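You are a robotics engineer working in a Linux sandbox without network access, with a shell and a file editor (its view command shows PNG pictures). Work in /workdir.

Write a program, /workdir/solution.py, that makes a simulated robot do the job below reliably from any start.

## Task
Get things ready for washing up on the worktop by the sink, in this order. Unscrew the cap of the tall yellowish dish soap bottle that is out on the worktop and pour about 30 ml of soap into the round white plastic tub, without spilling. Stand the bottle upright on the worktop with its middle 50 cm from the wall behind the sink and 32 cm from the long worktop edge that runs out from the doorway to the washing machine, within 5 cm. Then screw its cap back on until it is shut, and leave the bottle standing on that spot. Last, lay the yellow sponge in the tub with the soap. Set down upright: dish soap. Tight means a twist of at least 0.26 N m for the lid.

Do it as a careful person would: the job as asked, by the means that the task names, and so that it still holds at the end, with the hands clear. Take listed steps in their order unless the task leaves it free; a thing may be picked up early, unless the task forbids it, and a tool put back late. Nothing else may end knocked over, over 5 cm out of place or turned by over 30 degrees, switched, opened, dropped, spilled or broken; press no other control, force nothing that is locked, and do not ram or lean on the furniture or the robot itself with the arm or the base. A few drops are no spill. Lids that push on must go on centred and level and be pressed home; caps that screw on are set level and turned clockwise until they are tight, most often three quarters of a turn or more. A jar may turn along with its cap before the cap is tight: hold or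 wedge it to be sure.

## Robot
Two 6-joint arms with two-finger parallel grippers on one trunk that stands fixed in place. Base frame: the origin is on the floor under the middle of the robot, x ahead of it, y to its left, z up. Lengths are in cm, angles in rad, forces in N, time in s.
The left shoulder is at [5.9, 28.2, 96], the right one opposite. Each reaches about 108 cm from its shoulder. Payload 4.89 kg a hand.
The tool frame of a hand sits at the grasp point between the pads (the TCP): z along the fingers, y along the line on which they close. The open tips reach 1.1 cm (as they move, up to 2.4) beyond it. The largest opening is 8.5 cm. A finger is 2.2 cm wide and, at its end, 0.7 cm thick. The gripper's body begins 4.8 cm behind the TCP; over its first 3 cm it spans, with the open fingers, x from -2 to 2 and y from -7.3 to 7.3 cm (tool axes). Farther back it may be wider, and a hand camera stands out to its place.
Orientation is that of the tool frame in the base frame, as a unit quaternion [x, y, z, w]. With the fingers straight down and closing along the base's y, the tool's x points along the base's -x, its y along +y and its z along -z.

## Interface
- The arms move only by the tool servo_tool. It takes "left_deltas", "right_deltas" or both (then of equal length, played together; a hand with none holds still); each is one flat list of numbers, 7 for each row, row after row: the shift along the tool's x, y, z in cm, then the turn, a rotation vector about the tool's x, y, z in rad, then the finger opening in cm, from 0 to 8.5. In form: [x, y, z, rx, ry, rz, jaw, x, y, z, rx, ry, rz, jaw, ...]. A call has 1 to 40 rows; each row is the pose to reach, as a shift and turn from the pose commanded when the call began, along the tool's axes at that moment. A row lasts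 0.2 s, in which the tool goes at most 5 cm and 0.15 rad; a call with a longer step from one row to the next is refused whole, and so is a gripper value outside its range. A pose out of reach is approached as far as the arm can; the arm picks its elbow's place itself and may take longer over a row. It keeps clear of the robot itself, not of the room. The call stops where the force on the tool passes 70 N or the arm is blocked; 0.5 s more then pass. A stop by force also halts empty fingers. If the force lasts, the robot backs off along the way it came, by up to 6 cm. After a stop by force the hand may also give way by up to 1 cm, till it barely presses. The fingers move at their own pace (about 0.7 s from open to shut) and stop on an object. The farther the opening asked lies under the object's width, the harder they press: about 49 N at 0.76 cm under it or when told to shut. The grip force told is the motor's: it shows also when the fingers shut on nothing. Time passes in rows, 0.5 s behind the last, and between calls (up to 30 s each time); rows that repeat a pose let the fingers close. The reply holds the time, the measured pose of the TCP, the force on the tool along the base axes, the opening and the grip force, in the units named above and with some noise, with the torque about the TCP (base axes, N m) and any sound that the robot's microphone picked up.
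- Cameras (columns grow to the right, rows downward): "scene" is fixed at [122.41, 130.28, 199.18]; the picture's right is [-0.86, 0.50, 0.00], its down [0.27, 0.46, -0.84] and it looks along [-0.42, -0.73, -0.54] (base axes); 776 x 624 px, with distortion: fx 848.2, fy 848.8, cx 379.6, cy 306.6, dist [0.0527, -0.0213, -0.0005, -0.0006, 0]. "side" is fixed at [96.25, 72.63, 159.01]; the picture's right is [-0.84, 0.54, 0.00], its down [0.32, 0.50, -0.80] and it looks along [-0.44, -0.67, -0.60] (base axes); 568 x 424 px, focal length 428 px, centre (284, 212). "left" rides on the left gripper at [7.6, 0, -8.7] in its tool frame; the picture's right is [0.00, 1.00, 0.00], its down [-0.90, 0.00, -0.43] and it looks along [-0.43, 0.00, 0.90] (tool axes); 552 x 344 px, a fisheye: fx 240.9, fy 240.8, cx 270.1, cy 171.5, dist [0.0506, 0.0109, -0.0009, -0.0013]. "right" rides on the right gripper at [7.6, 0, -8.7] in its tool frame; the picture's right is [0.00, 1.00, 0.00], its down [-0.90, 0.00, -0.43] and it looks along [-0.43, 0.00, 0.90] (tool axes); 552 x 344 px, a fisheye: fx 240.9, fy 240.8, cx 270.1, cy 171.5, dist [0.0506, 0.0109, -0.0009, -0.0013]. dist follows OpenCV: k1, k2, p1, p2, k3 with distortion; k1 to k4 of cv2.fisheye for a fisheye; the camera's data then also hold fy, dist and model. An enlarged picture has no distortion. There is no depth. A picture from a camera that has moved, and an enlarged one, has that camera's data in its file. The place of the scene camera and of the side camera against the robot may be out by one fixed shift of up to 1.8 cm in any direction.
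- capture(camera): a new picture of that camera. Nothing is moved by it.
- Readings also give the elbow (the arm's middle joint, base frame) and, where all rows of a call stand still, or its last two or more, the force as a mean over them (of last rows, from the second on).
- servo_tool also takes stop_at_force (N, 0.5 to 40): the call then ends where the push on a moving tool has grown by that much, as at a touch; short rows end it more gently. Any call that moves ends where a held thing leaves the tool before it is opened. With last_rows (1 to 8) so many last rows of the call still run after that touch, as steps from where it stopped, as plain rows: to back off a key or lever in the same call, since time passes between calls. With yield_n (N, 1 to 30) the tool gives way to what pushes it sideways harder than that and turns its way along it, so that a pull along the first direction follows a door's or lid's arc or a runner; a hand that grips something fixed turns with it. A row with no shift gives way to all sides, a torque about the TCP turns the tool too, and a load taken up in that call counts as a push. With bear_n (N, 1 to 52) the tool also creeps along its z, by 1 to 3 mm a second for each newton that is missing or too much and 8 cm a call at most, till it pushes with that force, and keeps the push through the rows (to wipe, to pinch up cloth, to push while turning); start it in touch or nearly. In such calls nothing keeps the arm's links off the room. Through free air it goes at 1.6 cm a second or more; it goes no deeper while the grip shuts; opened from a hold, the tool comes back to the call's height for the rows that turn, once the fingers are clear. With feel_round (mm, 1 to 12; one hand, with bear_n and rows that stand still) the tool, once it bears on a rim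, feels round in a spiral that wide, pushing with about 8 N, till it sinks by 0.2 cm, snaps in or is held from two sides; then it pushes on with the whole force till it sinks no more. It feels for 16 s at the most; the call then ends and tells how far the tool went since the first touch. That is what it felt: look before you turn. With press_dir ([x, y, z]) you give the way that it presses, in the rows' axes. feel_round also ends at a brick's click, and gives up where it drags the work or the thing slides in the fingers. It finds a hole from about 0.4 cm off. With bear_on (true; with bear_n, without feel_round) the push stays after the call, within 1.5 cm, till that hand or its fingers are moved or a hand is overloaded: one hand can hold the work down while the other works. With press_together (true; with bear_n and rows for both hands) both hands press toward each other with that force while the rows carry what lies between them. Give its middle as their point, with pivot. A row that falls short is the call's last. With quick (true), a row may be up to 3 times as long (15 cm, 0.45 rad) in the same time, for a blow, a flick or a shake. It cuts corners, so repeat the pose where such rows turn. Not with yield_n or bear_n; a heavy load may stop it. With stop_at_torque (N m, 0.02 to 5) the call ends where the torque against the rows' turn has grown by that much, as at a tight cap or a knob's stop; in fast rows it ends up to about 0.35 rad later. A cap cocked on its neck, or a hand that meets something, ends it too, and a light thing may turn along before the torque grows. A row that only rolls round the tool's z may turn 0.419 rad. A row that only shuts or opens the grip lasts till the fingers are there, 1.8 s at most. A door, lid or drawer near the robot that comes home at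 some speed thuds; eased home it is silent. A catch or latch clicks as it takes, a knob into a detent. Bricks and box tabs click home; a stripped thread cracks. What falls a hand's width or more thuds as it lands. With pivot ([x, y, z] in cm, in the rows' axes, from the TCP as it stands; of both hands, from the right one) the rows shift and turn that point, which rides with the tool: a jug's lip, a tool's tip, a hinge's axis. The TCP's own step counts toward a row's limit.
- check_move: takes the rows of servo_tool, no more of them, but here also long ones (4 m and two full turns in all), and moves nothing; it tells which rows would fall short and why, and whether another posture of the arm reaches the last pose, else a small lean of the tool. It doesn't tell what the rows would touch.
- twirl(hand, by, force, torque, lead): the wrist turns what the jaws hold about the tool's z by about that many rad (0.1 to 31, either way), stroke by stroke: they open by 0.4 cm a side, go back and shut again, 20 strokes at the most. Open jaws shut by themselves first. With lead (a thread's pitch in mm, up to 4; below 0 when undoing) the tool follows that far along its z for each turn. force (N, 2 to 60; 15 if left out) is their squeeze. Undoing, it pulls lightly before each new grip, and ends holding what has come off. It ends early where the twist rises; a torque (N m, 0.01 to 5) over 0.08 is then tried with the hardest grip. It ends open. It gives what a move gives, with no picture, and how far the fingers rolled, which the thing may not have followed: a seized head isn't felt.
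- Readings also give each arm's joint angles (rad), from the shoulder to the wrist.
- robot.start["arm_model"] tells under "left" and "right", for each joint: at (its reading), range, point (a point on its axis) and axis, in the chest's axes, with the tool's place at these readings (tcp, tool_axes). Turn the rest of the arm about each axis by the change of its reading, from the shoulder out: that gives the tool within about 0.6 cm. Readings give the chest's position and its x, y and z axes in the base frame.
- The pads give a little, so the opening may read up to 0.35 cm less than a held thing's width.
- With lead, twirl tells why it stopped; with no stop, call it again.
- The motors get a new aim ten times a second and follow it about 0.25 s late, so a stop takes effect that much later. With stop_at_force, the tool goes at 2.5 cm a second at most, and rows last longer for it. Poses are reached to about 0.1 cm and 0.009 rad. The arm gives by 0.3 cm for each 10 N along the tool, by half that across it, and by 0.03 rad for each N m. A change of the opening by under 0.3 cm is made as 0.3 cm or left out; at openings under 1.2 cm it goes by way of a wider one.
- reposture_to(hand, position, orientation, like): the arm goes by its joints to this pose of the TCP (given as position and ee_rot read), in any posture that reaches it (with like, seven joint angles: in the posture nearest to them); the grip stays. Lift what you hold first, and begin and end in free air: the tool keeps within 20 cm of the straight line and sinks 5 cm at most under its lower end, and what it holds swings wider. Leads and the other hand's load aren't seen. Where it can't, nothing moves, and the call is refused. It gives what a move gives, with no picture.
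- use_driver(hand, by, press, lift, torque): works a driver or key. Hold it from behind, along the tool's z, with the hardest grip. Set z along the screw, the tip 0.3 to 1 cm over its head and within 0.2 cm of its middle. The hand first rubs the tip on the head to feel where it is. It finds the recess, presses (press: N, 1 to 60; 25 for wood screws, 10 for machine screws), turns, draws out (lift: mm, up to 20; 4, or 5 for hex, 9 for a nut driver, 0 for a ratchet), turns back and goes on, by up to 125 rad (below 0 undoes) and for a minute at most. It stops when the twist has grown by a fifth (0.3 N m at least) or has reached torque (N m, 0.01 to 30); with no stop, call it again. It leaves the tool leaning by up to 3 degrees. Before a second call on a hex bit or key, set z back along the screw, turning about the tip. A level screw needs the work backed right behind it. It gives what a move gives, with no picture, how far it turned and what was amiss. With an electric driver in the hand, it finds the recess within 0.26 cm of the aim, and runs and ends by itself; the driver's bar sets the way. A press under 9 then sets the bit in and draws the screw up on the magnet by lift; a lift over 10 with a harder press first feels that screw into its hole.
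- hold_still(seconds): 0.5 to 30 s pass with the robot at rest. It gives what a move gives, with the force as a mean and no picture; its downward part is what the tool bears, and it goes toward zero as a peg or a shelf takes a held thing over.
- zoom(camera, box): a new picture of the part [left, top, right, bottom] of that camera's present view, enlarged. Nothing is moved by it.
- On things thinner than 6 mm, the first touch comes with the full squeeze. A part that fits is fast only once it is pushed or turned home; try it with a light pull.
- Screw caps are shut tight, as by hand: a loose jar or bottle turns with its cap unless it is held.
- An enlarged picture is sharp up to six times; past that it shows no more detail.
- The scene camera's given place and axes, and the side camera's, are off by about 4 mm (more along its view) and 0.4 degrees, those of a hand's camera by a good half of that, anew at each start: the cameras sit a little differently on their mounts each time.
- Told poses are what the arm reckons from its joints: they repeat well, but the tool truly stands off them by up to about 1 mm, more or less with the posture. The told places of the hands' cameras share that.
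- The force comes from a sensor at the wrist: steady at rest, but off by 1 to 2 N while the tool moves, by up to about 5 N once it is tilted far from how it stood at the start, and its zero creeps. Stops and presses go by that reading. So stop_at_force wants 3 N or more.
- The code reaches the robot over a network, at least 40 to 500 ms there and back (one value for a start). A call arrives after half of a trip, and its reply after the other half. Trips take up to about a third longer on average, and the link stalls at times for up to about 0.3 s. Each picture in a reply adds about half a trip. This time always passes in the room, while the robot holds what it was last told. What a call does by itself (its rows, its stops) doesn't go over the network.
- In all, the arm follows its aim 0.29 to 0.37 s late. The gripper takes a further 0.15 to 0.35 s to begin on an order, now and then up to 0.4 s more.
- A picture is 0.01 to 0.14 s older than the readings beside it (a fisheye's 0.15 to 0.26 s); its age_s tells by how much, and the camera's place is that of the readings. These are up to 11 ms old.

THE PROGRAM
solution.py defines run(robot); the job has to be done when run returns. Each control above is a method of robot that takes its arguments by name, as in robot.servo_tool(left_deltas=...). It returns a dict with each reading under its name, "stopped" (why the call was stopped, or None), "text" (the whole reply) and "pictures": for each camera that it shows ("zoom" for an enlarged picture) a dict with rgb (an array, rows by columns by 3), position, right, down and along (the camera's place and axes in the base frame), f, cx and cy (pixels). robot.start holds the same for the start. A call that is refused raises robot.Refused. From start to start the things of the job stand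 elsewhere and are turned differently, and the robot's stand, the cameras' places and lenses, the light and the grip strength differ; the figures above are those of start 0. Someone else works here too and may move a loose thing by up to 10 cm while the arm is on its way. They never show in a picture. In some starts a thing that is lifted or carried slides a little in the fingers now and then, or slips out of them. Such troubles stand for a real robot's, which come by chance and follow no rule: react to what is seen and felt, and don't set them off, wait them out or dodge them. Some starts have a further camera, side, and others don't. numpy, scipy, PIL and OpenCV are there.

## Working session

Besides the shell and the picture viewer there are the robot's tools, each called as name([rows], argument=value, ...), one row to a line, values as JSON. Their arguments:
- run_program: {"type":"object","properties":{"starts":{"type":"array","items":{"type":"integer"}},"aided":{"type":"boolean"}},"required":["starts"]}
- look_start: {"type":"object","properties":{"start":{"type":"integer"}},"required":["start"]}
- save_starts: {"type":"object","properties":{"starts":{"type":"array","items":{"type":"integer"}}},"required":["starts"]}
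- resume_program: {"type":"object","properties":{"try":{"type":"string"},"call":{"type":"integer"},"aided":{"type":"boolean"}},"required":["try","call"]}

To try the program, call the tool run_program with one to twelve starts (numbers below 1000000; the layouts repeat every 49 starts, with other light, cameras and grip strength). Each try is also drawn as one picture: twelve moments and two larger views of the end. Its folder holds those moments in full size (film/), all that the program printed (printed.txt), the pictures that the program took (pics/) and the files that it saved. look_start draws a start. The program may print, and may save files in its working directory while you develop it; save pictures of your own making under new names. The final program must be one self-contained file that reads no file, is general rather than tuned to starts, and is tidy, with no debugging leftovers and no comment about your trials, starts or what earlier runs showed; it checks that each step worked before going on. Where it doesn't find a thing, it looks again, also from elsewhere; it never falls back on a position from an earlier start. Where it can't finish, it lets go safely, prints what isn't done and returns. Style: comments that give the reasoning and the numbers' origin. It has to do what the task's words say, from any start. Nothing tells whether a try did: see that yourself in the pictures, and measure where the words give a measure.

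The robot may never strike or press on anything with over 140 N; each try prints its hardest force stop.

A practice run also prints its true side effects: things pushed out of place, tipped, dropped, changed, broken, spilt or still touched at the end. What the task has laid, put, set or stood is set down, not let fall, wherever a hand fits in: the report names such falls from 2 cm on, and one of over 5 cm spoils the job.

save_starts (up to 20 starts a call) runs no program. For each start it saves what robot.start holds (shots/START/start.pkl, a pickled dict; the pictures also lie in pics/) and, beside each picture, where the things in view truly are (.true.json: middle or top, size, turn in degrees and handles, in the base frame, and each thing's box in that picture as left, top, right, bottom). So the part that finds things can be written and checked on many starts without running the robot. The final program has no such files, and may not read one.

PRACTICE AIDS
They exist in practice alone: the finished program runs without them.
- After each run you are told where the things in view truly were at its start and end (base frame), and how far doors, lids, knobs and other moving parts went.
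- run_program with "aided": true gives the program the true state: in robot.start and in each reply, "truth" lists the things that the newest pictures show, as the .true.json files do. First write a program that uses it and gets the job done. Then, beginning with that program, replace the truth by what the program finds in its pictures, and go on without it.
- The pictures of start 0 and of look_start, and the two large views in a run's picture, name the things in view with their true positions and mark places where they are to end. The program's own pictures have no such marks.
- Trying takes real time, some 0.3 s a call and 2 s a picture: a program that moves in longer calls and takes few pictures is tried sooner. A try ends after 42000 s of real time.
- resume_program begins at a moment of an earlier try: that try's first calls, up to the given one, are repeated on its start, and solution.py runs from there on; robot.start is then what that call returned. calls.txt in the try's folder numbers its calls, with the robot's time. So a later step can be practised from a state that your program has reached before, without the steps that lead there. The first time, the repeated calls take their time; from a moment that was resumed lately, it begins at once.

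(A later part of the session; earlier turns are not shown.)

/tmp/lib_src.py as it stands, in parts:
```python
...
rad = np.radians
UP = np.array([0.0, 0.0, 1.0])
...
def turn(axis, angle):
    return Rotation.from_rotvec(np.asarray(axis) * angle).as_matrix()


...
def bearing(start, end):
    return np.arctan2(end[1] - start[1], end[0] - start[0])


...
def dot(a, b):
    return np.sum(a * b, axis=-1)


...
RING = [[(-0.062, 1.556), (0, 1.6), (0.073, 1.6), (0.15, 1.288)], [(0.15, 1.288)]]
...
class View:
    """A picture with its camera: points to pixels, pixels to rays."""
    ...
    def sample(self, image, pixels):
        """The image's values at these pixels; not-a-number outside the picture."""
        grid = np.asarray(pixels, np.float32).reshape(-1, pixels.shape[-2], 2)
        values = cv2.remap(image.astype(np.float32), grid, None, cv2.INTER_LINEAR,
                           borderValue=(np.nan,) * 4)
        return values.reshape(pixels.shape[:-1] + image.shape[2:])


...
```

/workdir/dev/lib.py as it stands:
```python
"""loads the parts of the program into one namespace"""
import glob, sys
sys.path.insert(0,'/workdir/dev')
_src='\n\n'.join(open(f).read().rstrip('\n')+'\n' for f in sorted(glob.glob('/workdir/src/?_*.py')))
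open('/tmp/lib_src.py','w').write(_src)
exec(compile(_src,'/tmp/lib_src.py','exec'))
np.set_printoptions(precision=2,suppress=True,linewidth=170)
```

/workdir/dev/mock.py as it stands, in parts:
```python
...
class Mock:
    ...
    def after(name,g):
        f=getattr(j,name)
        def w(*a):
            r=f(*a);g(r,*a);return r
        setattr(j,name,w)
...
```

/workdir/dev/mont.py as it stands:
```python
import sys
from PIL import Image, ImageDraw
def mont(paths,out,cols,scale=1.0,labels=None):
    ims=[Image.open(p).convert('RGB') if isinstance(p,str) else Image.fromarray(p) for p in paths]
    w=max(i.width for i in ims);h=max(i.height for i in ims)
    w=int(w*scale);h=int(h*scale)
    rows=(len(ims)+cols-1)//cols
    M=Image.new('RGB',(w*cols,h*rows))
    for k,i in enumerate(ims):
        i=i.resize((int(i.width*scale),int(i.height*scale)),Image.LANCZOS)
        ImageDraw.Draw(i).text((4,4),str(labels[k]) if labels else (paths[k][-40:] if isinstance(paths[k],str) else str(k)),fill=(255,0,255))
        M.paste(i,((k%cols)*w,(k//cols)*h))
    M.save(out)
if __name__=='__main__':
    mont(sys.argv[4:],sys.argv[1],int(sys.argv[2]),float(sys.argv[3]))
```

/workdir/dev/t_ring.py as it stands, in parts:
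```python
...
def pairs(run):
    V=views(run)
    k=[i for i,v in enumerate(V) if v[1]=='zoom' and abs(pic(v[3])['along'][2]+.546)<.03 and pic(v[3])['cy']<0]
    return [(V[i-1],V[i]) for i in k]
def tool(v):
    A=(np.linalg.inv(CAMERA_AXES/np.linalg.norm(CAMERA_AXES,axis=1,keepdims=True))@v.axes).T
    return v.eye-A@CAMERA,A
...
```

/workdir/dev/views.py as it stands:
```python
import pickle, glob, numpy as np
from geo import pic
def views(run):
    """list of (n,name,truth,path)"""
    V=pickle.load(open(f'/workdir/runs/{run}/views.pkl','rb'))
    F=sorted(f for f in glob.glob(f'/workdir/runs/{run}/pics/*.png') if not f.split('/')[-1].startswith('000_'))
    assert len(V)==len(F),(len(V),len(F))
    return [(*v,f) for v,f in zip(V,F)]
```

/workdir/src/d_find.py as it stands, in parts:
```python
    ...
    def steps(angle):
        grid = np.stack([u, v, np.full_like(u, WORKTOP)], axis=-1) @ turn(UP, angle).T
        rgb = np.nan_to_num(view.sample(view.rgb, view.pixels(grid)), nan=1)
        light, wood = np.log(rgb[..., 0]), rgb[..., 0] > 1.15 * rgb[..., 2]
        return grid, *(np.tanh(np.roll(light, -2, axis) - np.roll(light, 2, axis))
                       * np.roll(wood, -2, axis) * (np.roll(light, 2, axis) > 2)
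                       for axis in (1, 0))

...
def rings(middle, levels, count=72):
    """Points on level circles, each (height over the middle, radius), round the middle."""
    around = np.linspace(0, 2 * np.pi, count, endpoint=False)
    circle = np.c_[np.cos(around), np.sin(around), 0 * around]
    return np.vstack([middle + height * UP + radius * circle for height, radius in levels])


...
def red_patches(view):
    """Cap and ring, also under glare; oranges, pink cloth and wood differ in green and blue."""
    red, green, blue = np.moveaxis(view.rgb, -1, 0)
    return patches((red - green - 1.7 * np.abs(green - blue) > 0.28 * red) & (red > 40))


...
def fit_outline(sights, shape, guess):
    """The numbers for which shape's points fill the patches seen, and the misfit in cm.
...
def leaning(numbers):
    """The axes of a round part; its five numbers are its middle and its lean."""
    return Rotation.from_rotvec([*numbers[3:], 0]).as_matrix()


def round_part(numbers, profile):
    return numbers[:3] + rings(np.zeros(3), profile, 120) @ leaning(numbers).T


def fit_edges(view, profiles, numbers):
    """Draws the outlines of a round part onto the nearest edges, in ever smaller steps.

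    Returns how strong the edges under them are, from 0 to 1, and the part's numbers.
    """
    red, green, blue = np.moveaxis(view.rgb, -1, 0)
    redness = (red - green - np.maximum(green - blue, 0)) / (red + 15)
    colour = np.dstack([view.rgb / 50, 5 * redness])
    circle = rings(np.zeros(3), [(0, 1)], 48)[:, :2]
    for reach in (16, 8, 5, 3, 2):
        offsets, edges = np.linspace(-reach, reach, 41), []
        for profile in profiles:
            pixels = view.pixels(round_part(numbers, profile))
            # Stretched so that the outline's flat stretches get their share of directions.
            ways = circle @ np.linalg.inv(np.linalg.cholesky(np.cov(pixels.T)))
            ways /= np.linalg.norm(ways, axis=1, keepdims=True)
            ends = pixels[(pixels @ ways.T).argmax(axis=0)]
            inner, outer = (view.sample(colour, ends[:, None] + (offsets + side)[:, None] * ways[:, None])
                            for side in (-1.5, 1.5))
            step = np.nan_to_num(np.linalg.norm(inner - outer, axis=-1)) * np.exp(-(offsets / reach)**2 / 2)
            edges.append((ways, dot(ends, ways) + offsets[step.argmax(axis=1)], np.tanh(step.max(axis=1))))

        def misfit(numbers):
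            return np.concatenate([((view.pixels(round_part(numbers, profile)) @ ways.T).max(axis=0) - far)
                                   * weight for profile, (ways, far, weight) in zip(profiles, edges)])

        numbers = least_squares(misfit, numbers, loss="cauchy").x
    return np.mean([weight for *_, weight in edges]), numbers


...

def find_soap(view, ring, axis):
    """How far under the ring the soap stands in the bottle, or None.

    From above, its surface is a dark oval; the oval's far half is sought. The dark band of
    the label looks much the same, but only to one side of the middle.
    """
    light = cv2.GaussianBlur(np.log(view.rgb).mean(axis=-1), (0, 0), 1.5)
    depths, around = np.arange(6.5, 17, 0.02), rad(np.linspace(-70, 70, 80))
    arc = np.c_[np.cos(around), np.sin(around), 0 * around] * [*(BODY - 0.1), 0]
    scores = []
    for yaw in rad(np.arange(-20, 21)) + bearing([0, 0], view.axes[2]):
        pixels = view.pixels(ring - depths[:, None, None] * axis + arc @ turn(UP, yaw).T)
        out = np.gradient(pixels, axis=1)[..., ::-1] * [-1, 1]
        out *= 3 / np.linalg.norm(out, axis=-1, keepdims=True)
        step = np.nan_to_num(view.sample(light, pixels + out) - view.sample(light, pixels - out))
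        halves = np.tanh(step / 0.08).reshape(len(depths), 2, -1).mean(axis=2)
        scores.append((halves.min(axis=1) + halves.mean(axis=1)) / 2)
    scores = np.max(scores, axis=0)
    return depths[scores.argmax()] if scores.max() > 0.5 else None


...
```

View /tmp/m.png

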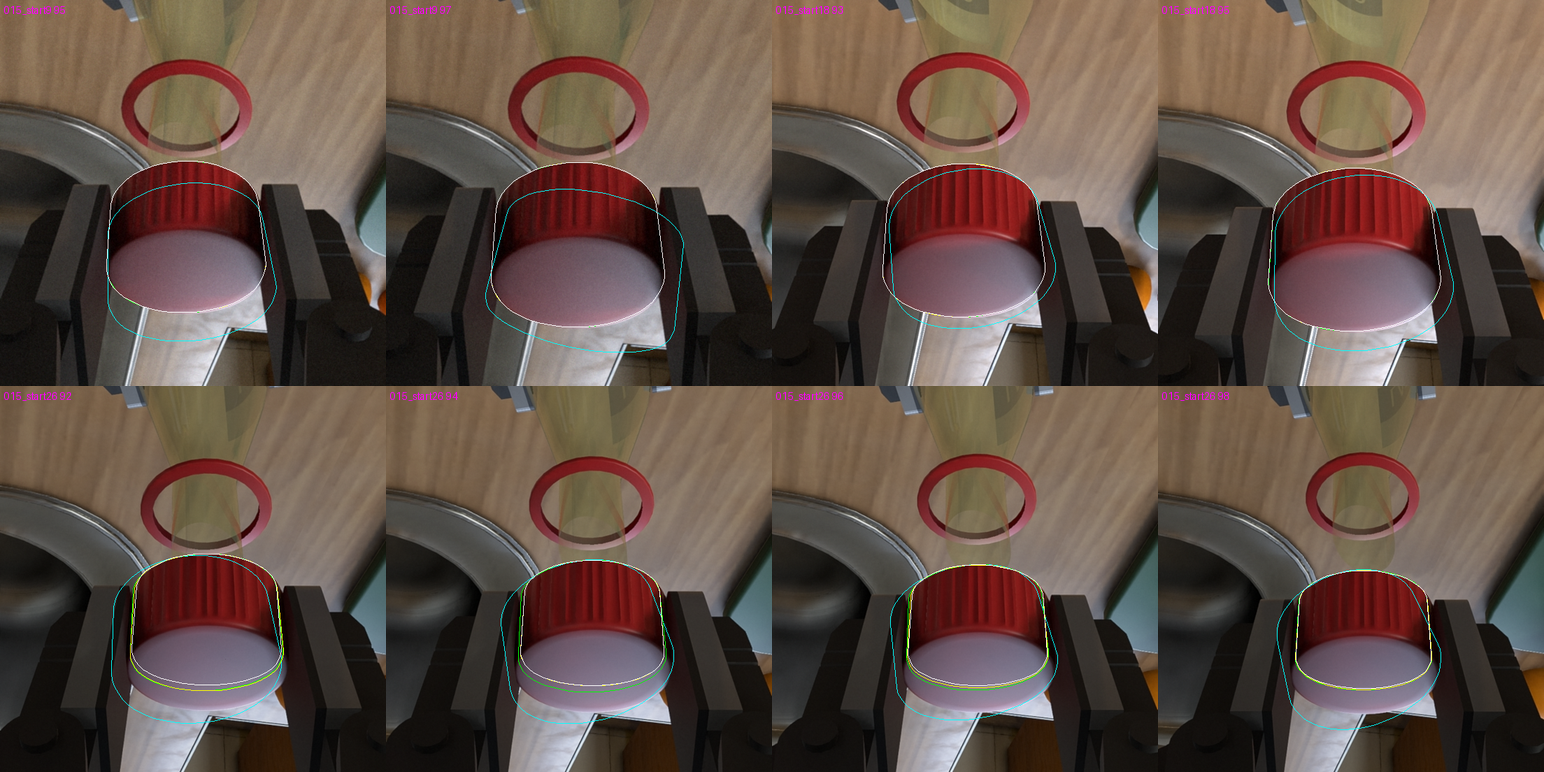

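```bash
cd /workdir; cat dev/t_find2.py; python3 dev/t_find2.py > /tmp/before.txt; python3 - <<'E'
s=open('src/d_find.py').read()
a=s.index('def fit_edges(');b=s.index('def find_soap(')
s=s[:a]+'''def outline(view, profile, numbers):
    """48 points on a round part's outline, and the directions across it in the picture."""
    points = round_part(numbers, profile)
    pixels = view.pixels(points)
    # Stretched so that the outline's flat stretches get their share of directions.
    ways = rings(np.zeros(3), [(0, 1)], 48)[:, :2] @ np.linalg.inv(np.linalg.cholesky(np.cov(pixels.T)))
    ways /= np.linalg.norm(ways, axis=1, keepdims=True)
    return points[(pixels @ ways.T).argmax(axis=0)], ways


def contrast(view, colour, pixels, across):
    """How much the colour changes from one side of each pixel to the other."""
    step = view.sample(colour, pixels + across) - view.sample(colour, pixels - across)
    return np.nan_to_num(np.linalg.norm(step, axis=-1))


def fit_edges(view, colour, profiles, numbers):
    """Shifts the outlines of a round part to where most edges lie, by up to 0.8 cm in the
    picture, and then draws them onto these edges in ever smaller steps.

    Returns how strong the edges under them are, from 0 to 1, and the part's numbers.
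    """
    points, ways = map(np.vstack, zip(*(outline(view, profile, numbers) for profile in profiles)))
    shifts = np.mgrid[-0.8:0.81:0.08, -0.8:0.81:0.08, -1.2:1.21:0.4].reshape(3, -1).T @ view.axes
    scores = np.tanh(contrast(view, colour, view.pixels(points + shifts[:, None]), 5 * ways))
    numbers = numbers + [*shifts[scores.mean(axis=1).argmax()], 0, 0]
    for reach in (12, 8, 5, 3, 2):
        offsets, edges = np.linspace(-reach, reach, 41), []
        for profile in profiles:
            points, ways = outline(view, profile, numbers)
            pixels = view.pixels(points)
            step = contrast(view, colour, pixels[:, None] + offsets[:, None] * ways[:, None],
                            1.5 * ways[:, None]) * np.exp(-(offsets / reach)**2 / 2)
            edges.append((ways, dot(pixels, ways) + offsets[step.argmax(axis=1)], np.tanh(step.max(axis=1))))

        def misfit(numbers):
            return np.concatenate([((view.pixels(round_part(numbers, profile)) @ ways.T).max(axis=0) - far)
                                   * weight for profile, (ways, far, weight) in zip(profiles, edges)])

        numbers = least_squares(misfit, numbers, loss="cauchy").x
    return np.mean([weight for *_, weight in edges]), numbers


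def find_round(view, profiles, expected):
    """The middle and the axes of the ring or the cap, nearly upright near this place; or None.

    Edges decide, since a window's glare can turn the red to grey.
    """
    def box(pixels):
        return np.r_[pixels.min(axis=0), pixels.max(axis=0)]

    red, green, blue = np.moveaxis(view.rgb, -1, 0)
    colour = np.dstack([view.rgb / 50, 5 * (red - green - np.maximum(green - blue, 0)) / (red + 15)])
    wanted = box(view.pixels(rings(expected, profiles[0])))
    places = [expected]
    for patch in sorted(red_patches(view), key=lambda patch: np.abs(box(patch) - wanted).sum())[:1]:
        places.append(fit_outline([(view, patch)], lambda place: rings(place, profiles[0]), expected)[0])
    fits = [fit_edges(view, colour, profiles, np.r_[place, lean * view.axes[0, :2]])
            for place in places for lean in rad([-4, 0, 4])]
    strength, numbers = max(fits, key=lambda fit: fit[0] - 0.3 * np.linalg.norm(fit[1][3:]))
    return (numbers[:3], leaning(numbers)) if strength > 0.68 else None


'''+s[b:]
open('src/d_find.py','w').write(s)
E
python3 dev/t_find2.py > /tmp/after.txt; paste -d'\n' /tmp/before.txt /tmp/after.txt | cut -c1-150 | head -80; time python3 dev/t_cap.py 015_start0 015_start2 015_start6 015_start9 015_start18 015_start26
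```

```text
from t_ring import pairs, tool
from lib import *
from views import *
import time
np.set_printoptions(precision=3)
_fe=fit_edges
rng=np.random.default_rng(0)
for s in (0,1,6,11,23,24):
    V=views(f'014_start{s}')
    k=[v for v in V if v[1]=='zoom' and 'lid' in v[2] and 113<v[2]['lid']['centre'][2]<115][0]
    v=View(pic(k[3]));B=np.array(k[2]['dish soap']['centre']);C=np.array(k[2]['lid']['centre']);p,A=tool(v);F=turn(UP,bearing([0,0],A[:,2]))
    for it in range(2):
        t=time.time();r=find_round(v,RING,at(B,110.2)+rng.normal(0,.3,3));c=find_round(v,CAP,C+rng.normal(0,.25,3));t=time.time()-t
        print(s,'ring',(r[0]-B)@F,np.degrees(r[1][:,2]@F)[:2].round(1),'cap',(c[0]-C)@F,np.degrees(c[1][:,2]@F)[:2].round(1),'diff',(c[0]-r[0])@F,'true',((C-B)@F)[:2],round(t,1))
for s in (0,1,23,24):
    for a,b in pairs(f'014_start{s}'):
        v=View(pic(a[3]));p,A=tool(v);F=turn(UP,bearing([0,0],A[:,2]))
        m,ax=find_round(v,RING,p+8*UP)
        print(s,(m-p)@F,np.degrees(ax[:,2]@F)[:2].round(1),'centre err',(m-9.15*ax[:,2]-a[2]['dish soap']['centre'])@F,find_soap(View(pic(b[3])),m,ax[:,2]))
0 ring [ 0.137 -0.158  9.325] [-0.3 -1. ] cap [ 0.224 -0.092  0.073] [0.7 0.4] diff [ 0.124 -0.13   3.547] true [ 0.038 -0.196] 0.7
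0 ring [ 0.137 -0.159  9.325] [-0.3 -1. ] cap [ 0.223 -0.092  0.072] [0.7 0.4] diff [ 0.125 -0.13   3.547] true [ 0.038 -0.196] 1.7
0 ring [ 0.137 -0.158  9.325] [-0.3 -1. ] cap [ 0.224 -0.092  0.073] [0.7 0.4] diff [ 0.124 -0.13   3.547] true [ 0.038 -0.196] 0.8
0 ring [ 0.137 -0.159  9.325] [-0.3 -1. ] cap [ 0.227 -0.092  0.07 ] [0.6 0.4] diff [ 0.129 -0.129  3.544] true [ 0.038 -0.196] 1.6
1 ring [ 0.045 -0.603  9.398] [-1.  -2.2] cap [ 0.229 -0.159  0.1  ] [ 1.  -0.3] diff [ 0.146 -0.064  3.502] true [-0.038 -0.509] 0.8
1 ring [ 0.043 -0.603  9.4  ] [-1.  -2.2] cap [ 0.222 -0.158  0.104] [ 1.1 -0.4] diff [ 0.141 -0.064  3.504] true [-0.038 -0.509] 1.6
1 ring [ 0.045 -0.603  9.398] [-1.  -2.2] cap [ 0.229 -0.159  0.1  ] [ 1.  -0.3] diff [ 0.146 -0.064  3.502] true [-0.038 -0.509] 0.7
1 ring [ 0.043 -0.603  9.4  ] [-1.  -2.2] cap [ 0.222 -0.158  0.104] [ 1.1 -0.4] diff [ 0.141 -0.064  3.504] true [-0.038 -0.509] 1.6
6 ring [ 0.215 -0.164  9.445] [ 0.4 -1.1] cap [0.086 0.099 0.122] [0.3 1. ] diff [-0.002 -0.01   3.476] true [ 0.126 -0.272] 0.8
6 ring [ 0.212 -0.164  9.448] [ 0.4 -1.1] cap [0.086 0.099 0.122] [0.3 1.1] diff [ 0.    -0.01   3.473] true [ 0.126 -0.272] 1.6
6 ring [ 0.215 -0.164  9.445] [ 0.4 -1.1] cap [0.086 0.099 0.122] [0.3 1. ] diff [-0.002 -0.01   3.476] true [ 0.126 -0.272] 0.8
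6 ring [ 0.215 -0.163  9.446] [ 0.4 -1.1] cap [0.089 0.099 0.12 ] [0.2 1.1] diff [ 0.001 -0.01   3.474] true [ 0.126 -0.272] 1.6
11 ring [ 0.232 -0.121  9.123] [-0.6 -1. ] cap [ 0.272  0.001 -0.209] [-0.2 -0.8] diff [ 0.058 -0.077  3.568] true [ 0.018 -0.199] 0.7
11 ring [ 0.234 -0.121  9.121] [-0.6 -1. ] cap [ 0.271  0.001 -0.209] [-0.2 -0.8] diff [ 0.056 -0.077  3.569] true [ 0.018 -0.199] 1.6
11 ring [ 0.232 -0.121  9.123] [-0.6 -1. ] cap [ 0.272  0.001 -0.209] [-0.2 -0.8] diff [ 0.058 -0.077  3.568] true [ 0.018 -0.199] 0.8
11 ring [ 0.233 -0.121  9.122] [-0.6 -1. ] cap [ 0.271  0.001 -0.209] [-0.2 -0.8] diff [ 0.056 -0.077  3.569] true [ 0.018 -0.199] 1.6
23 ring [-0.03   0.233  9.172] [-0.7  0.4] cap [ 0.104  0.105 -0.165] [-1.1 -0. ] diff [0.097 0.069 3.463] true [-0.037  0.197] 0.8
23 ring [-0.031  0.233  9.173] [-0.7  0.4] cap [ 0.106  0.105 -0.167] [-1.2 -0. ] diff [0.101 0.069 3.46 ] true [-0.037  0.197] 1.6
23 ring [-0.03   0.233  9.172] [-0.7  0.4] cap [ 0.104  0.105 -0.165] [-1.1 -0. ] diff [0.097 0.069 3.463] true [-0.037  0.197] 0.7
23 ring [-0.027  0.233  9.169] [-0.7  0.4] cap [ 0.103  0.105 -0.164] [-1.1 -0. ] diff [0.093 0.069 3.467] true [-0.037  0.197] 1.5
24 ring [-0.046  0.218  9.518] [-0.4 -0.4] cap [0.016 0.161 0.175] [-0.4  0.9] diff [ 0.061 -0.058  3.457] true [0. 0.] 0.8
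24 ring [-0.05   0.218  9.523] [-0.4 -0.4] cap [0.016 0.161 0.175] [-0.4  0.9] diff [ 0.067 -0.058  3.452] true [0. 0.] 1.7
24 ring [-0.046  0.218  9.518] [-0.4 -0.4] cap [0.016 0.161 0.175] [-0.4  0.9] diff [ 0.061 -0.058  3.457] true [0. 0.] 0.7
24 ring [-0.051  0.219  9.523] [-0.4 -0.4] cap [0.015 0.161 0.175] [-0.4  0.9] diff [ 0.065 -0.058  3.453] true [0. 0.] 1.6
0 [ 0.488 -0.001  8.044] [-0.7 -0.9] centre err [0.625 0.08  0.082] 11.65999999999989
0 [ 0.49  -0.002  8.044] [-0.7 -0.9] centre err [0.627 0.079 0.082] 11.65999999999989
0 [0.434 0.029 8.048] [-1.1 -0.6] centre err [0.59  0.073 0.031] 11.63999999999989
0 [0.436 0.03  8.048] [-1.1 -0.6] centre err [0.593 0.072 0.031] 11.63999999999989
0 [ 0.455 -0.035  8.048] [-0.9 -1. ] centre err [0.527 0.115 0.013] 11.819999999999887
0 [ 0.456 -0.035  8.048] [-0.9 -1. ] centre err [0.529 0.116 0.013] 11.819999999999887
0 [ 0.457 -0.025  8.048] [-0.9 -0.9] centre err [0.611 0.075 0.081] 12.179999999999879
0 [ 0.457 -0.025  8.048] [-0.9 -0.9] centre err [0.609 0.074 0.081] 12.179999999999879
0 [ 0.507 -0.044  8.047] [-0.7 -1. ] centre err [0.635 0.038 0.048] 12.999999999999861
0 [ 0.507 -0.044  8.048] [-0.7 -1. ] centre err [0.635 0.037 0.048] 12.999999999999861
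0 [0.253 0.069 8.296] [-0.1 -0.3] centre err [ 0.596  0.114 -0.018] 13.51999999999985
0 [ 1.021 -0.039  8.174] [ 1.2 -1.2] centre err [ 1.154  0.163 -0.136] 13.959999999999841
0 [0.264 0.072 8.297] [-0.1 -0.3] centre err [ 0.614  0.116 -0.017] 13.55999999999985
0 [1.331 0.21  8.096] [3.2 0.9] centre err [ 1.15   0.069 -0.203] 13.719999999999846
1 [-0.291 -0.136  8.09 ] [-2.1 -1. ] centre err [-0.102 -0.002  0.162] 9.879999999999928
1 [-0.29  -0.136  8.09 ] [-2.1 -1. ] centre err [-0.102 -0.003  0.162] 9.879999999999928
1 [-0.31  -0.136  8.09 ] [-2.2 -1. ] centre err [-0.049 -0.038  0.209] 9.859999999999928
1 [-0.309 -0.136  8.09 ] [-2.2 -1. ] centre err [-0.049 -0.037  0.209] 9.859999999999928
1 [-0.302 -0.12   8.09 ] [-2.2 -0.9] centre err [-0.029 -0.06   0.193] 10.079999999999924
1 [-0.302 -0.119  8.09 ] [-2.2 -0.9] centre err [-0.029 -0.06   0.193] 10.079999999999924
1 [-0.325 -0.1    8.09 ] [-2.4 -0.7] centre err [-0.011 -0.071  0.22 ] 10.439999999999916
1 [-0.324 -0.1    8.09 ] [-2.4 -0.7] centre err [-0.008 -0.071  0.22 ] 10.419999999999916
1 [-0.303 -0.094  8.091] [-2.2 -0.7] centre err [-0.001 -0.054  0.194] 11.299999999999898
1 [-0.303 -0.094  8.091] [-2.2 -0.7] centre err [ 0.002 -0.053  0.194] 11.299999999999898
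1 [-0.324 -0.147  8.092] [-2.4 -1. ] centre err [-0.024 -0.009  0.184] 11.779999999999887
1 [-0.325 -0.147  8.092] [-2.4 -1. ] centre err [-0.026 -0.009  0.184] 11.779999999999887
1 [-0.318 -0.145  8.092] [-2.4 -1. ] centre err [-0.018 -0.009  0.184] 11.799999999999887
1 [-0.319 -0.145  8.092] [-2.4 -1. ] centre err [-0.019 -0.008  0.184] 11.799999999999887
23 [-0.333  0.108  8.237] [0.5 0.3] centre err [-0.339  0.137  0.207] 11.319999999999897
23 [-0.333  0.108  8.237] [0.5 0.3] centre err [-0.34   0.137  0.207] 11.319999999999897
23 [-0.601  0.118  8.157] [-0.5  0.4] centre err [-0.298  0.11   0.183] 11.359999999999896
23 [-0.602  0.118  8.157] [-0.5  0.4] centre err [-0.298  0.109  0.183] 11.359999999999896
23 [-1.152  0.044  7.424] [-2.3 -0.2] centre err [-0.311  0.114  0.193] 11.519999999999893
23 [-1.152  0.044  7.424] [-2.3 -0.1] centre err [-0.31   0.113  0.193] 11.519999999999893
23 [-1.146  0.067  7.425] [-2.2  0. ] centre err [-0.265  0.023  0.177] 11.879999999999885
23 [-1.146  0.067  7.425] [-2.2  0. ] centre err [-0.265  0.023  0.177] 11.879999999999885
23 [-1.496  0.069  6.895] [-3.4 -0.1] centre err [-0.287  0.097  0.232] 12.63999999999987
23 [-1.493  0.069  6.895] [-3.5 -0.1] centre err [-0.274  0.1    0.232] 12.659999999999869
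23 [-1.503  0.068  6.893] [-3.6 -0.1] centre err [-0.255  0.126  0.171] 13.219999999999857
23 [-1.502  0.068  6.893] [-3.6 -0.1] centre err [-0.25   0.125  0.172] 13.239999999999856
23 [-1.506  0.067  6.893] [-3.5 -0.1] centre err [-0.268  0.123  0.171] 13.179999999999858
23 [-1.506  0.067  6.893] [-3.5 -0.1] centre err [-0.269  0.123  0.171] 13.179999999999858
24 [-0.209 -0.071  8.105] [ 0.4 -0.3] centre err [-0.016 -0.096  0.122] 10.27999999999992
24 [-0.21  -0.071  8.105] [ 0.4 -0.3] centre err [-0.016 -0.096  0.122] 10.27999999999992
24 [-0.344 -0.036  8.012] [0.1 0.1] centre err [ 0.075 -0.134  0.095] 10.299999999999919
24 [-0.344 -0.036  8.012] [0.1 0.1] centre err [ 0.074 -0.135  0.095] 10.25999999999992
24 [-1.372 -0.087  8.126] [-2.9 -0.4] centre err [-0.041 -0.136  0.172] 10.459999999999916
24 [-1.372 -0.087  8.126] [-2.9 -0.4] centre err [-0.04  -0.136  0.172] 10.459999999999916
24 [-1.368 -0.086  8.127] [-2.9 -0.4] centre err [ 0.015 -0.091  0.051] 10.839999999999907
24 [-1.368 -0.086  8.127] [-2.9 -0.4] centre err [ 0.015 -0.091  0.051] 10.839999999999907
24 [-1.39  -0.111  8.123] [-3.1 -0.5] centre err [ 0.037 -0.088  0.132] 11.519999999999893
24 [-1.388 -0.111  8.123] [-3.1 -0.5] centre err [ 0.04  -0.089  0.132] 11.539999999999893
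24 [-1.71  -0.111  7.503] [-3.4 -0.6] centre err [-0.046 -0.098  0.154] 12.019999999999882
24 [-1.709 -0.111  7.503] [-3.4 -0.6] centre err [-0.044 -0.098  0.154] 12.019999999999882
24 [-1.709 -0.111  7.503] [-3.4 -0.6] centre err [-0.047 -0.099  0.154] 12.019999999999882
24 [-1.71  -0.112  7.503] [-3.4 -0.6] centre err [-0.047 -0.098  0.154] 12.019999999999882
015_start0 109 [0.83, 0.83, 0.83, 0.83, 0.83, 0.83] cap (array([ 0.21, -0.02,  0.04]), array([1.77, 0.25])) ring [ 0.12 -0.05  0.14] rel [ 0.08  0.03 -0.1 ]
015_start0 111 [0.82, 0.82, 0.82, 0.82, 0.82, 0.82] cap (array([ 0.13, -0.05,  0.04]), array([1.59, 0.19])) ring [ 0.15 -0.05  0.18] rel [-0.02  0.   -0.14]
015_start0 113 [0.82, 0.82, 0.82, 0.82, 0.82, 0.82] cap (array([ 0.19, -0.09,  0.01]), array([1.66, 0.21])) ring [ 0.14 -0.05  0.15] rel [ 0.05 -0.03 -0.14]
015_start0 117 [0.81, 0.82, 0.82, 0.82, 0.82, 0.82] cap (array([ 0.13, -0.1 ,  0.  ]), array([1.41, 0.13])) ring [ 0.14 -0.05  0.21] rel [-0.01 -0.05 -0.21]
015_start2 106 [0.81, 0.82, 0.82, 0.82, 0.82, 0.82] cap (array([ 0.13,  0.34, -0.18]), array([0.46, 1.97])) ring [ 0.24  0.11 -0.07] rel [-0.12  0.23 -0.11]
015_start2 108 [0.82, 0.81, 0.81, 0.81, 0.81, 0.81] cap (array([ 0.17,  0.33, -0.19]), array([0.42, 1.82])) ring [ 0.26  0.12 -0.01] rel [-0.08  0.21 -0.18]
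015_start6 104 [0.91, 0.91, 0.91, 0.91, 0.91, 0.91] cap (array([0.04, 0.08, 0.08]), array([-0.29,  1.25])) ring [-0.08  0.12  0.25] rel [ 0.12 -0.04 -0.16]
015_start6 106 [0.91, 0.9, 0.9, 0.9, 0.9, 0.9] cap (array([-0.01,  0.05,  0.1 ]), array([-0.31,  1.25])) ring [-0.04  0.12  0.24] rel [ 0.03 -0.07 -0.15]
015_start9 95 [0.85, 0.85, 0.84, 0.85, 0.85, 0.84] cap (array([-0.09, -0.14, -0.21]), array([0.33, 2.08])) ring [-0.04 -0.29 -0.1 ] rel [-0.05  0.15 -0.12]
015_start9 97 [0.83, 0.83, 0.83, 0.83, 0.83, 0.83] cap (array([-0.01, -0.17, -0.2 ]), array([0.26, 1.98])) ring [-0.02 -0.3  -0.1 ] rel [ 0.01  0.13 -0.1 ]
015_start18 93 [0.88, 0.88, 0.88, 0.88, 0.88, 0.88] cap (array([-0.17, -0.12,  0.  ]), array([0.36, 1.77])) ring [-0.16 -0.18  0.15] rel [-0.    0.07 -0.15]
015_start18 95 [0.88, 0.88, 0.88, 0.88, 0.88, 0.88] cap (array([-0.13, -0.1 ,  0.01]), array([0.02, 1.82])) ring [-0.15 -0.18  0.15] rel [ 0.01  0.07 -0.13]
015_start26 92 [0.83, 0.83, 0.83, 0.83, 0.83, 0.84] cap (array([-0.1 ,  0.29, -0.1 ]), array([-0.16,  0.92])) ring [-0.26  0.47  0.11] rel [ 0.16 -0.18 -0.21]
015_start26 94 [0.83, 0.83, 0.83, 0.83, 0.83, 0.84] cap (array([-0.07,  0.33, -0.03]), array([-0.1 ,  1.05])) ring [-0.22  0.51  0.14] rel [ 0.14 -0.18 -0.17]
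015_start26 96 [0.85, 0.85, 0.85, 0.85, 0.57, 0.86] cap (array([-0.07,  0.31, -0.05]), array([-0.3 ,  0.77])) ring [-0.24  0.48  0.14] rel [ 0.17 -0.17 -0.19]
015_start26 98 [0.84, 0.84, 0.84, 0.84, 0.74, 0.59] cap (array([-0.08,  0.32, -0.04]), array([-0.45,  0.42])) ring [-0.26  0.48  0.12] rel [ 0.18 -0.17 -0.16]
real	0m29.962s
user	0m32.028s
sys	0m1.239s
```

```bash
cd /workdir; cat > /tmp/t3.py <<'E'
import sys; sys.path.insert(0,'/workdir/dev')
from t_ring import pairs, tool
import lib; from lib import *
from mont import mont; from geo import pic
ims=[]
for a,b in pairs('014_start0')[-3:]:
    p=pic(a[3]);v=View(p);tcp,A=tool(v);F=turn(UP,bearing([0,0],A[:,2]))
    S=[];fe=lib.fit_edges
    def spy(*a):
        r=fe(*a);S.append(r);return r
    lib.fit_edges=spy;find_round(v,RING,tcp+8*UP);lib.fit_edges=fe
    im=cv2.resize(p['rgb'],None,fx=2,fy=2)
    for s,col in zip(S,[(0,255,255),(0,255,0),(255,255,0),(255,255,255),(0,0,255),(255,0,255)]):
        print(round(s[0],3),(s[1][:3]-tcp)@F,np.degrees(s[1][3:]))
        for pr in RING: cv2.polylines(im,[cv2.convexHull((2*v.pixels(round_part(s[1],pr))+.5).astype(np.int32))],True,col,1)
    print();ims.append(im[200:900,100:1000])
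mont(ims[1:],'/tmp/m.png',2,.9)
E
python3 /tmp/t3.py
```

```text
0.763 [-0.19 -0.64  8.  ] [-2.12  3.69]
0.948 [ 0.51 -0.04  8.05] [1.21 0.  ]
0.83 [0.13 0.08 8.07] [0.55 0.04]
0.869 [ 0.35 -0.34  7.94] [-1.28  4.49]
0.948 [ 0.51 -0.04  8.05] [1.21 0.01]
0.693 [1.4  0.36 7.98] [ 0.43 -1.74]

0.841 [-0.37 -0.27  8.01] [-2.6   3.84]
0.834 [ 1.02 -0.04  8.17] [0.38 1.72]
0.743 [-0.25 -0.16  8.14] [ 0.93 -2.69]
0.77 [-0.43 -0.27  8.05] [-2.43  2.56]
0.815 [1.84 0.13 8.13] [0.48 1.04]
0.811 [1.09 0.12 8.25] [ 1.4  -1.02]

0.872 [1.33 0.21 8.1 ] [-2.5   2.21]
0.84 [ 1.01 -0.02  8.18] [0.44 1.79]
0.759 [-0.27 -0.16  8.14] [ 0.81 -2.72]
0.81 [-0.52 -0.29  8.04] [-2.15  3.44]
0.826 [1.83 0.13 8.13] [0.47 1.02]
0.823 [1.1  0.12 8.25] [ 1.43 -1.03]
```

View /tmp/m.png

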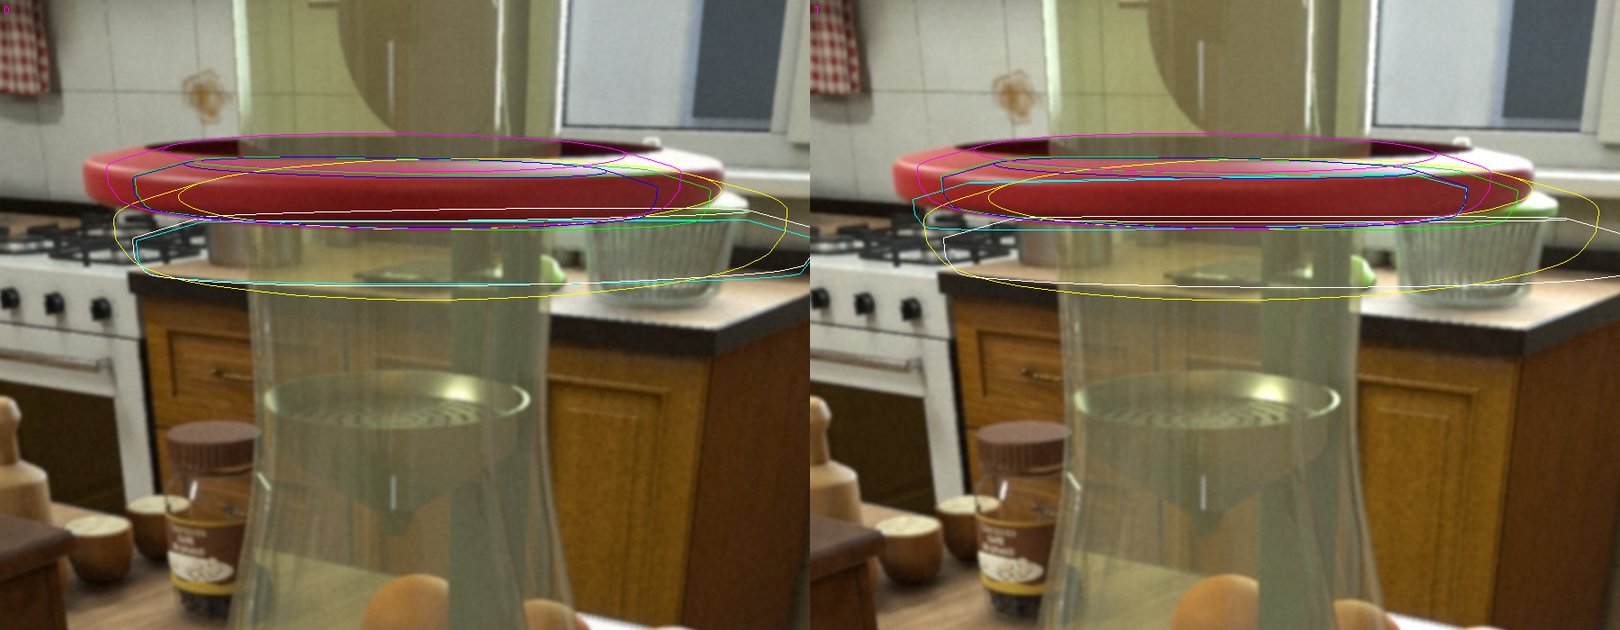

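```bash
cd /workdir; python3 - <<'E'
def sub(f,a,b):
    s=open(f).read();assert s.count(a)==1,(f,a,s.count(a));open(f,'w').write(s.replace(a,b))
f='src/d_find.py'
sub(f,'''def fit_edges(view, colour, profiles, numbers):
    """Shifts the outlines of a round part to where most edges lie, by up to 0.8 cm in the
    picture, and then draws them onto these edges in ever smaller steps.

    Returns how strong the edges under them are, from 0 to 1, and the part's numbers.
    """
    points, ways = map(np.vstack, zip(*(outline(view, profile, numbers) for profile in profiles)))
    shifts = np.mgrid[-0.8:0.81:0.08, -0.8:0.81:0.08, -1.2:1.21:0.4].reshape(3, -1).T @ view.axes
    scores = np.tanh(contrast(view, colour, view.pixels(points + shifts[:, None]), 5 * ways))
    numbers = numbers + [*shifts[scores.mean(axis=1).argmax()], 0, 0]
    for reach in (12, 8, 5, 3, 2):
''','''def fit_edges(view, colour, profiles, numbers):
    """Draws the outlines of a round part onto the nearest edges, in ever smaller steps.

    Returns how strong the edges under them are, from 0 to 1, and the part's numbers.
    """
    for reach in (16, 8, 5, 3, 2):
''')
sub(f,'''    Edges decide, since a window's glare can turn the red to grey.
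''','''    A window's glare can turn their red to grey, so the fit begins both at the red patch and
    where the outline meets most edges.
''')
sub(f,'''    wanted = box(view.pixels(rings(expected, profiles[0])))
    places = [expected]
''','''    points, ways = outline(view, profiles[0], np.r_[expected, 0, 0])
    shifts = np.mgrid[-0.8:0.81:0.08, -0.8:0.81:0.08, -1.2:1.21:0.3].reshape(3, -1).T @ view.axes
    scores = np.tanh(contrast(view, colour, view.pixels(points + shifts[:, None]), 5 * ways))
    places, wanted = [expected, expected + shifts[scores.mean(axis=1).argmax()]], box(view.pixels(points))
''')
sub(f,"if strength > 0.68 else","if strength > 0.72 else")
E
python3 dev/t_find2.py > /tmp/after.txt; python3 - <<'E'
import re,numpy as np
for a,b in zip(open('/tmp/before.txt'),open('/tmp/after.txt')):
    x,y=(np.array(re.findall(r'-?\d+\.?\d*',l),float) for l in(a,b))
    if 'ring' in a: x,y=x[:-1],y[:-1]
    if np.abs(x-y).max()>.11: print(a,b)
E
tail -1 /tmp/after.txt; head -1 /tmp/after.txt; python3 dev/t_cap.py 015_start0 015_start2 015_start26 | cut -c1-140
```

```text
24 [-1.709 -0.111  7.503] [-3.4 -0.6] centre err [-0.047 -0.099  0.154] 12.019999999999882
0 ring [ 0.138 -0.159  9.324] [-0.3 -1. ] cap [ 0.224 -0.092  0.073] [0.7 0.4] diff [ 0.124 -0.13   3.549] true [ 0.038 -0.196] 1.8
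015_start0 109 [0.83, 0.83, 0.83, 0.83, 0.83, 0.83, 0.82, 0.83, 0.83] cap (array([ 0.21, -0.02,  0.04]), array([1.74, 0.22])) ring [ 0.12 -0
015_start0 111 [0.82, 0.82, 0.82, 0.82, 0.82, 0.82, 0.82, 0.82, 0.82] cap (array([ 0.13, -0.05,  0.04]), array([1.61, 0.25])) ring [ 0.15 -0
015_start0 113 [0.82, 0.82, 0.82, 0.82, 0.82, 0.82, 0.82, 0.82, 0.82] cap (array([ 0.19, -0.08,  0.01]), array([1.64, 0.23])) ring [ 0.14 -0
015_start0 117 [0.82, 0.82, 0.81, 0.82, 0.81, 0.81, 0.6, 0.6, 0.82] cap (array([ 0.13, -0.1 ,  0.  ]), array([1.44, 0.11])) ring [ 0.14 -0.0
015_start2 106 [0.44, 0.37, 0.42, 0.82, 0.82, 0.82, 0.81, 0.81, 0.82] cap (array([ 0.12,  0.34, -0.17]), array([0.6, 1.9])) ring [ 0.24  0.1
015_start2 108 [0.44, 0.36, 0.41, 0.81, 0.81, 0.81, 0.81, 0.81, 0.81] cap (array([ 0.18,  0.33, -0.19]), array([0.39, 1.83])) ring [ 0.26  0
015_start26 92 [0.4, 0.41, 0.4, 0.83, 0.83, 0.83, 0.58, 0.58, 0.57] cap (array([-0.13,  0.28, -0.07]), array([-0.06,  1.2 ])) ring [-0.26  0
015_start26 94 [0.38, 0.56, 0.44, 0.83, 0.83, 0.83, 0.58, 0.57, 0.57] cap (array([-0.08,  0.32, -0.02]), array([-0.05,  1.1 ])) ring [-0.22 
015_start26 96 [0.57, 0.59, 0.4, 0.85, 0.85, 0.86, 0.58, 0.58, 0.57] cap (array([-0.08,  0.31, -0.04]), array([-0.59,  0.83])) ring [-0.23  
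015_start26 98 [0.51, 0.59, 0.41, 0.84, 0.84, 0.84, 0.57, 0.57, 0.56] cap (array([-0.1 ,  0.31, -0.02]), array([-0.7 ,  0.72])) ring [-0.26 
```

```bash
cd /workdir; for s in 0 2 6 9 18 26; do echo == $s; awk '/unscrew ->/{f=1} /stand_at_goal/{f=0} f' runs/015_start$s/log.txt | grep -E "find_round|gauge|dip|note|stopped|!!|find_soap -> None" | cut -c1-110 | sed 's/   */ /g' | tr '\n' ';' | sed 's/find_round ->/R/g'; echo; done
```

```text
== 0
 R [ 54.31 9.71 118.57] [-0.4 -0.9];#73 154s gauge -> 241.36199999999772; #76 note tub err [0.5 0.5 3.5] [64.5 4.1 97. ] [0. 0. 1.];#78 169s dip -> True; R [ 53.76 9.44 118.4 ] [-0.1 -0.5];#81 171s gauge -> 258.33599999999734; #85 note tub err [0.6 0.5 3.5] [64.6 4.1 97. ] [0. 0. 1.];#87 186s dip -> True; R [ 53.68 9.37 118.46] [-0.6 -0.2];#90 188s gauge -> 270.7559999999971; R [ 79.25 15.15 113.23] [0. 0.3]; #95 201.3 |l [30.05, 38.06, 128.0] F[0.1, 0.1, -0.6] T[-0.03, 0.02, 0.0] w6.52 g0.0 |r [78.89, 14.91, 102.3;
== 2
 R [ 76.67 -3.9 118.3 ] [0.5 0.7];#70 144s gauge -> 210.3119999999984; #73 note tub err [-0.1 0. 3.5] [ 84.6 -12.2 97. ] [0. 0. 1.];#75 159s dip -> True; R [ 76.36 -3.73 118.46] [-0.8 -0.3];#78 160s gauge -> 226.87199999999802; #82 note tub err [0. 0. 3.5] [ 84.7 -12.2 97. ] [0. 0. 1.];#84 176s dip -> True; R [ 76.5 -3.8 118.43] [-0.3 -0. ];#87 177s gauge -> 240.11999999999773; R [ 84.6 5.64 113.21] [-0.1 0. ]; #92 187.3 |l [30.02, 38.01, 128.05] F[0.3, 0.0, 0.6] T[0.01, 0.04, -0.01] w6.52 g0.0 |r [85.07, 5.95, 102.3;
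== 6
 R [ 48.91 6.41 118.13] [-2.2 -1.5];#56 118s gauge -> 208.24199999999843; #59 note tub err [0.05 0.15 3.5 ] [59.95 1.85 97. ] [0. 0. 1.];#61 132s dip -> True; R [ 49.49 6.57 118.43] [ 0.9 -0. ];#64 134s gauge -> 222.3179999999981; #68 note tub err [0.05 0.25 3.5 ] [59.95 1.95 97. ] [0. 0. 1.];#70 150s dip -> True; R [ 49.56 6.6 118.52] [ 0. -0.1];#73 152s gauge -> 240.94799999999773; R [ 79.53 4.67 112.5 ] [-1.1 -0.4]; #78 165.7 |l [29.98, 38.0, 128.06] F[-0.1, -0.5, 0.2] T[0.06, -0.02, -0.01] w6.51 g0.0 |r [80.54, 4.93, 103;
== 9
 R [ 49.33 -0.56 118.76] [0.2 0.5];#59 146s gauge -> 241.36199999999772; #62 note tub err [ 0.05 -0.2 3.5 ] [58.95 -7.6 97. ] [0. 0. 1.];#64 163s dip -> True; R [ 49.24 -0.55 118.45] [-0.3 -0. ];#67 165s gauge -> 259.5779999999973; #71 note tub err [ 0.05 -0.2 3.5 ] [58.95 -7.6 97. ] [0. 0. 1.];#73 183s dip -> True; R [ 49.22 -0.59 118.46] [-0.3 -0.1];#76 185s gauge -> 275.723999999997; R [ 74.99 9.94 113.29] [0.2 0.1]; #81 201.0 |l [30.02, 37.98, 128.02] F[0.3, -0.1, 0.0] T[0.0, 0.05, 0.0] w6.51 g0.1 |r [74.91, 10.17, 102.33;
== 18
 R [ 52.95 4.17 118.46] [-0.1 0.7];#56 128s gauge -> 196.23599999999868; #59 note tub err [0.15 0.15 3.5 ] [63.25 -1.45 97. ] [0. 0. 1.];#61 144s dip -> True; R [ 52.58 3.95 118.41] [ 0. -0.2];#64 146s gauge -> 213.2099999999983; #68 note tub err [0.15 0.15 3.5 ] [63.25 -1.45 97. ] [0. 0. 1.];#70 162s dip -> True; R [ 52.73 4.01 118.55] [ 0.6 -0.4];#73 164s gauge -> 226.04399999999805; R [ 79.95 5.37 113.3 ] [ 0. -0.1]; #78 178.3 |l [29.97, 37.96, 128.07] F[0.2, 0.4, -0.5] T[-0.06, 0.03, 0.01] w6.52 g0.0 |r [79.59, 5.38, 102.;
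== 26
 R [ 60.7 11.03 118.78] [ 0.2 -0. ];#56 125s gauge -> 218.5919999999982; #59 note tub err [0.3 0.15 3.5 ] [71.9 5.25 97. ] [0. 0. 1.];#61 140s dip -> True; R [ 61.37 11.11 118.48] [0.2 0.1];#64 142s gauge -> 235.97999999999783; #68 note tub err [0.3 0.25 3.5 ] [71.9 5.35 97. ] [0. 0. 1.];#70 159s dip -> True; R [ 61.24 10.99 118.45] [0.2 0.1];#73 160s gauge -> 245.9159999999976; R [ 84.65 9.78 113.34] [-0.1 0. ]; #78 174.8 |l [29.98, 37.98, 128.0] F[0.3, 0.1, 0.1] T[-0.01, 0.03, 0.01] w6.52 g0.1 |r [85.32, 9.81, 102.3];
```

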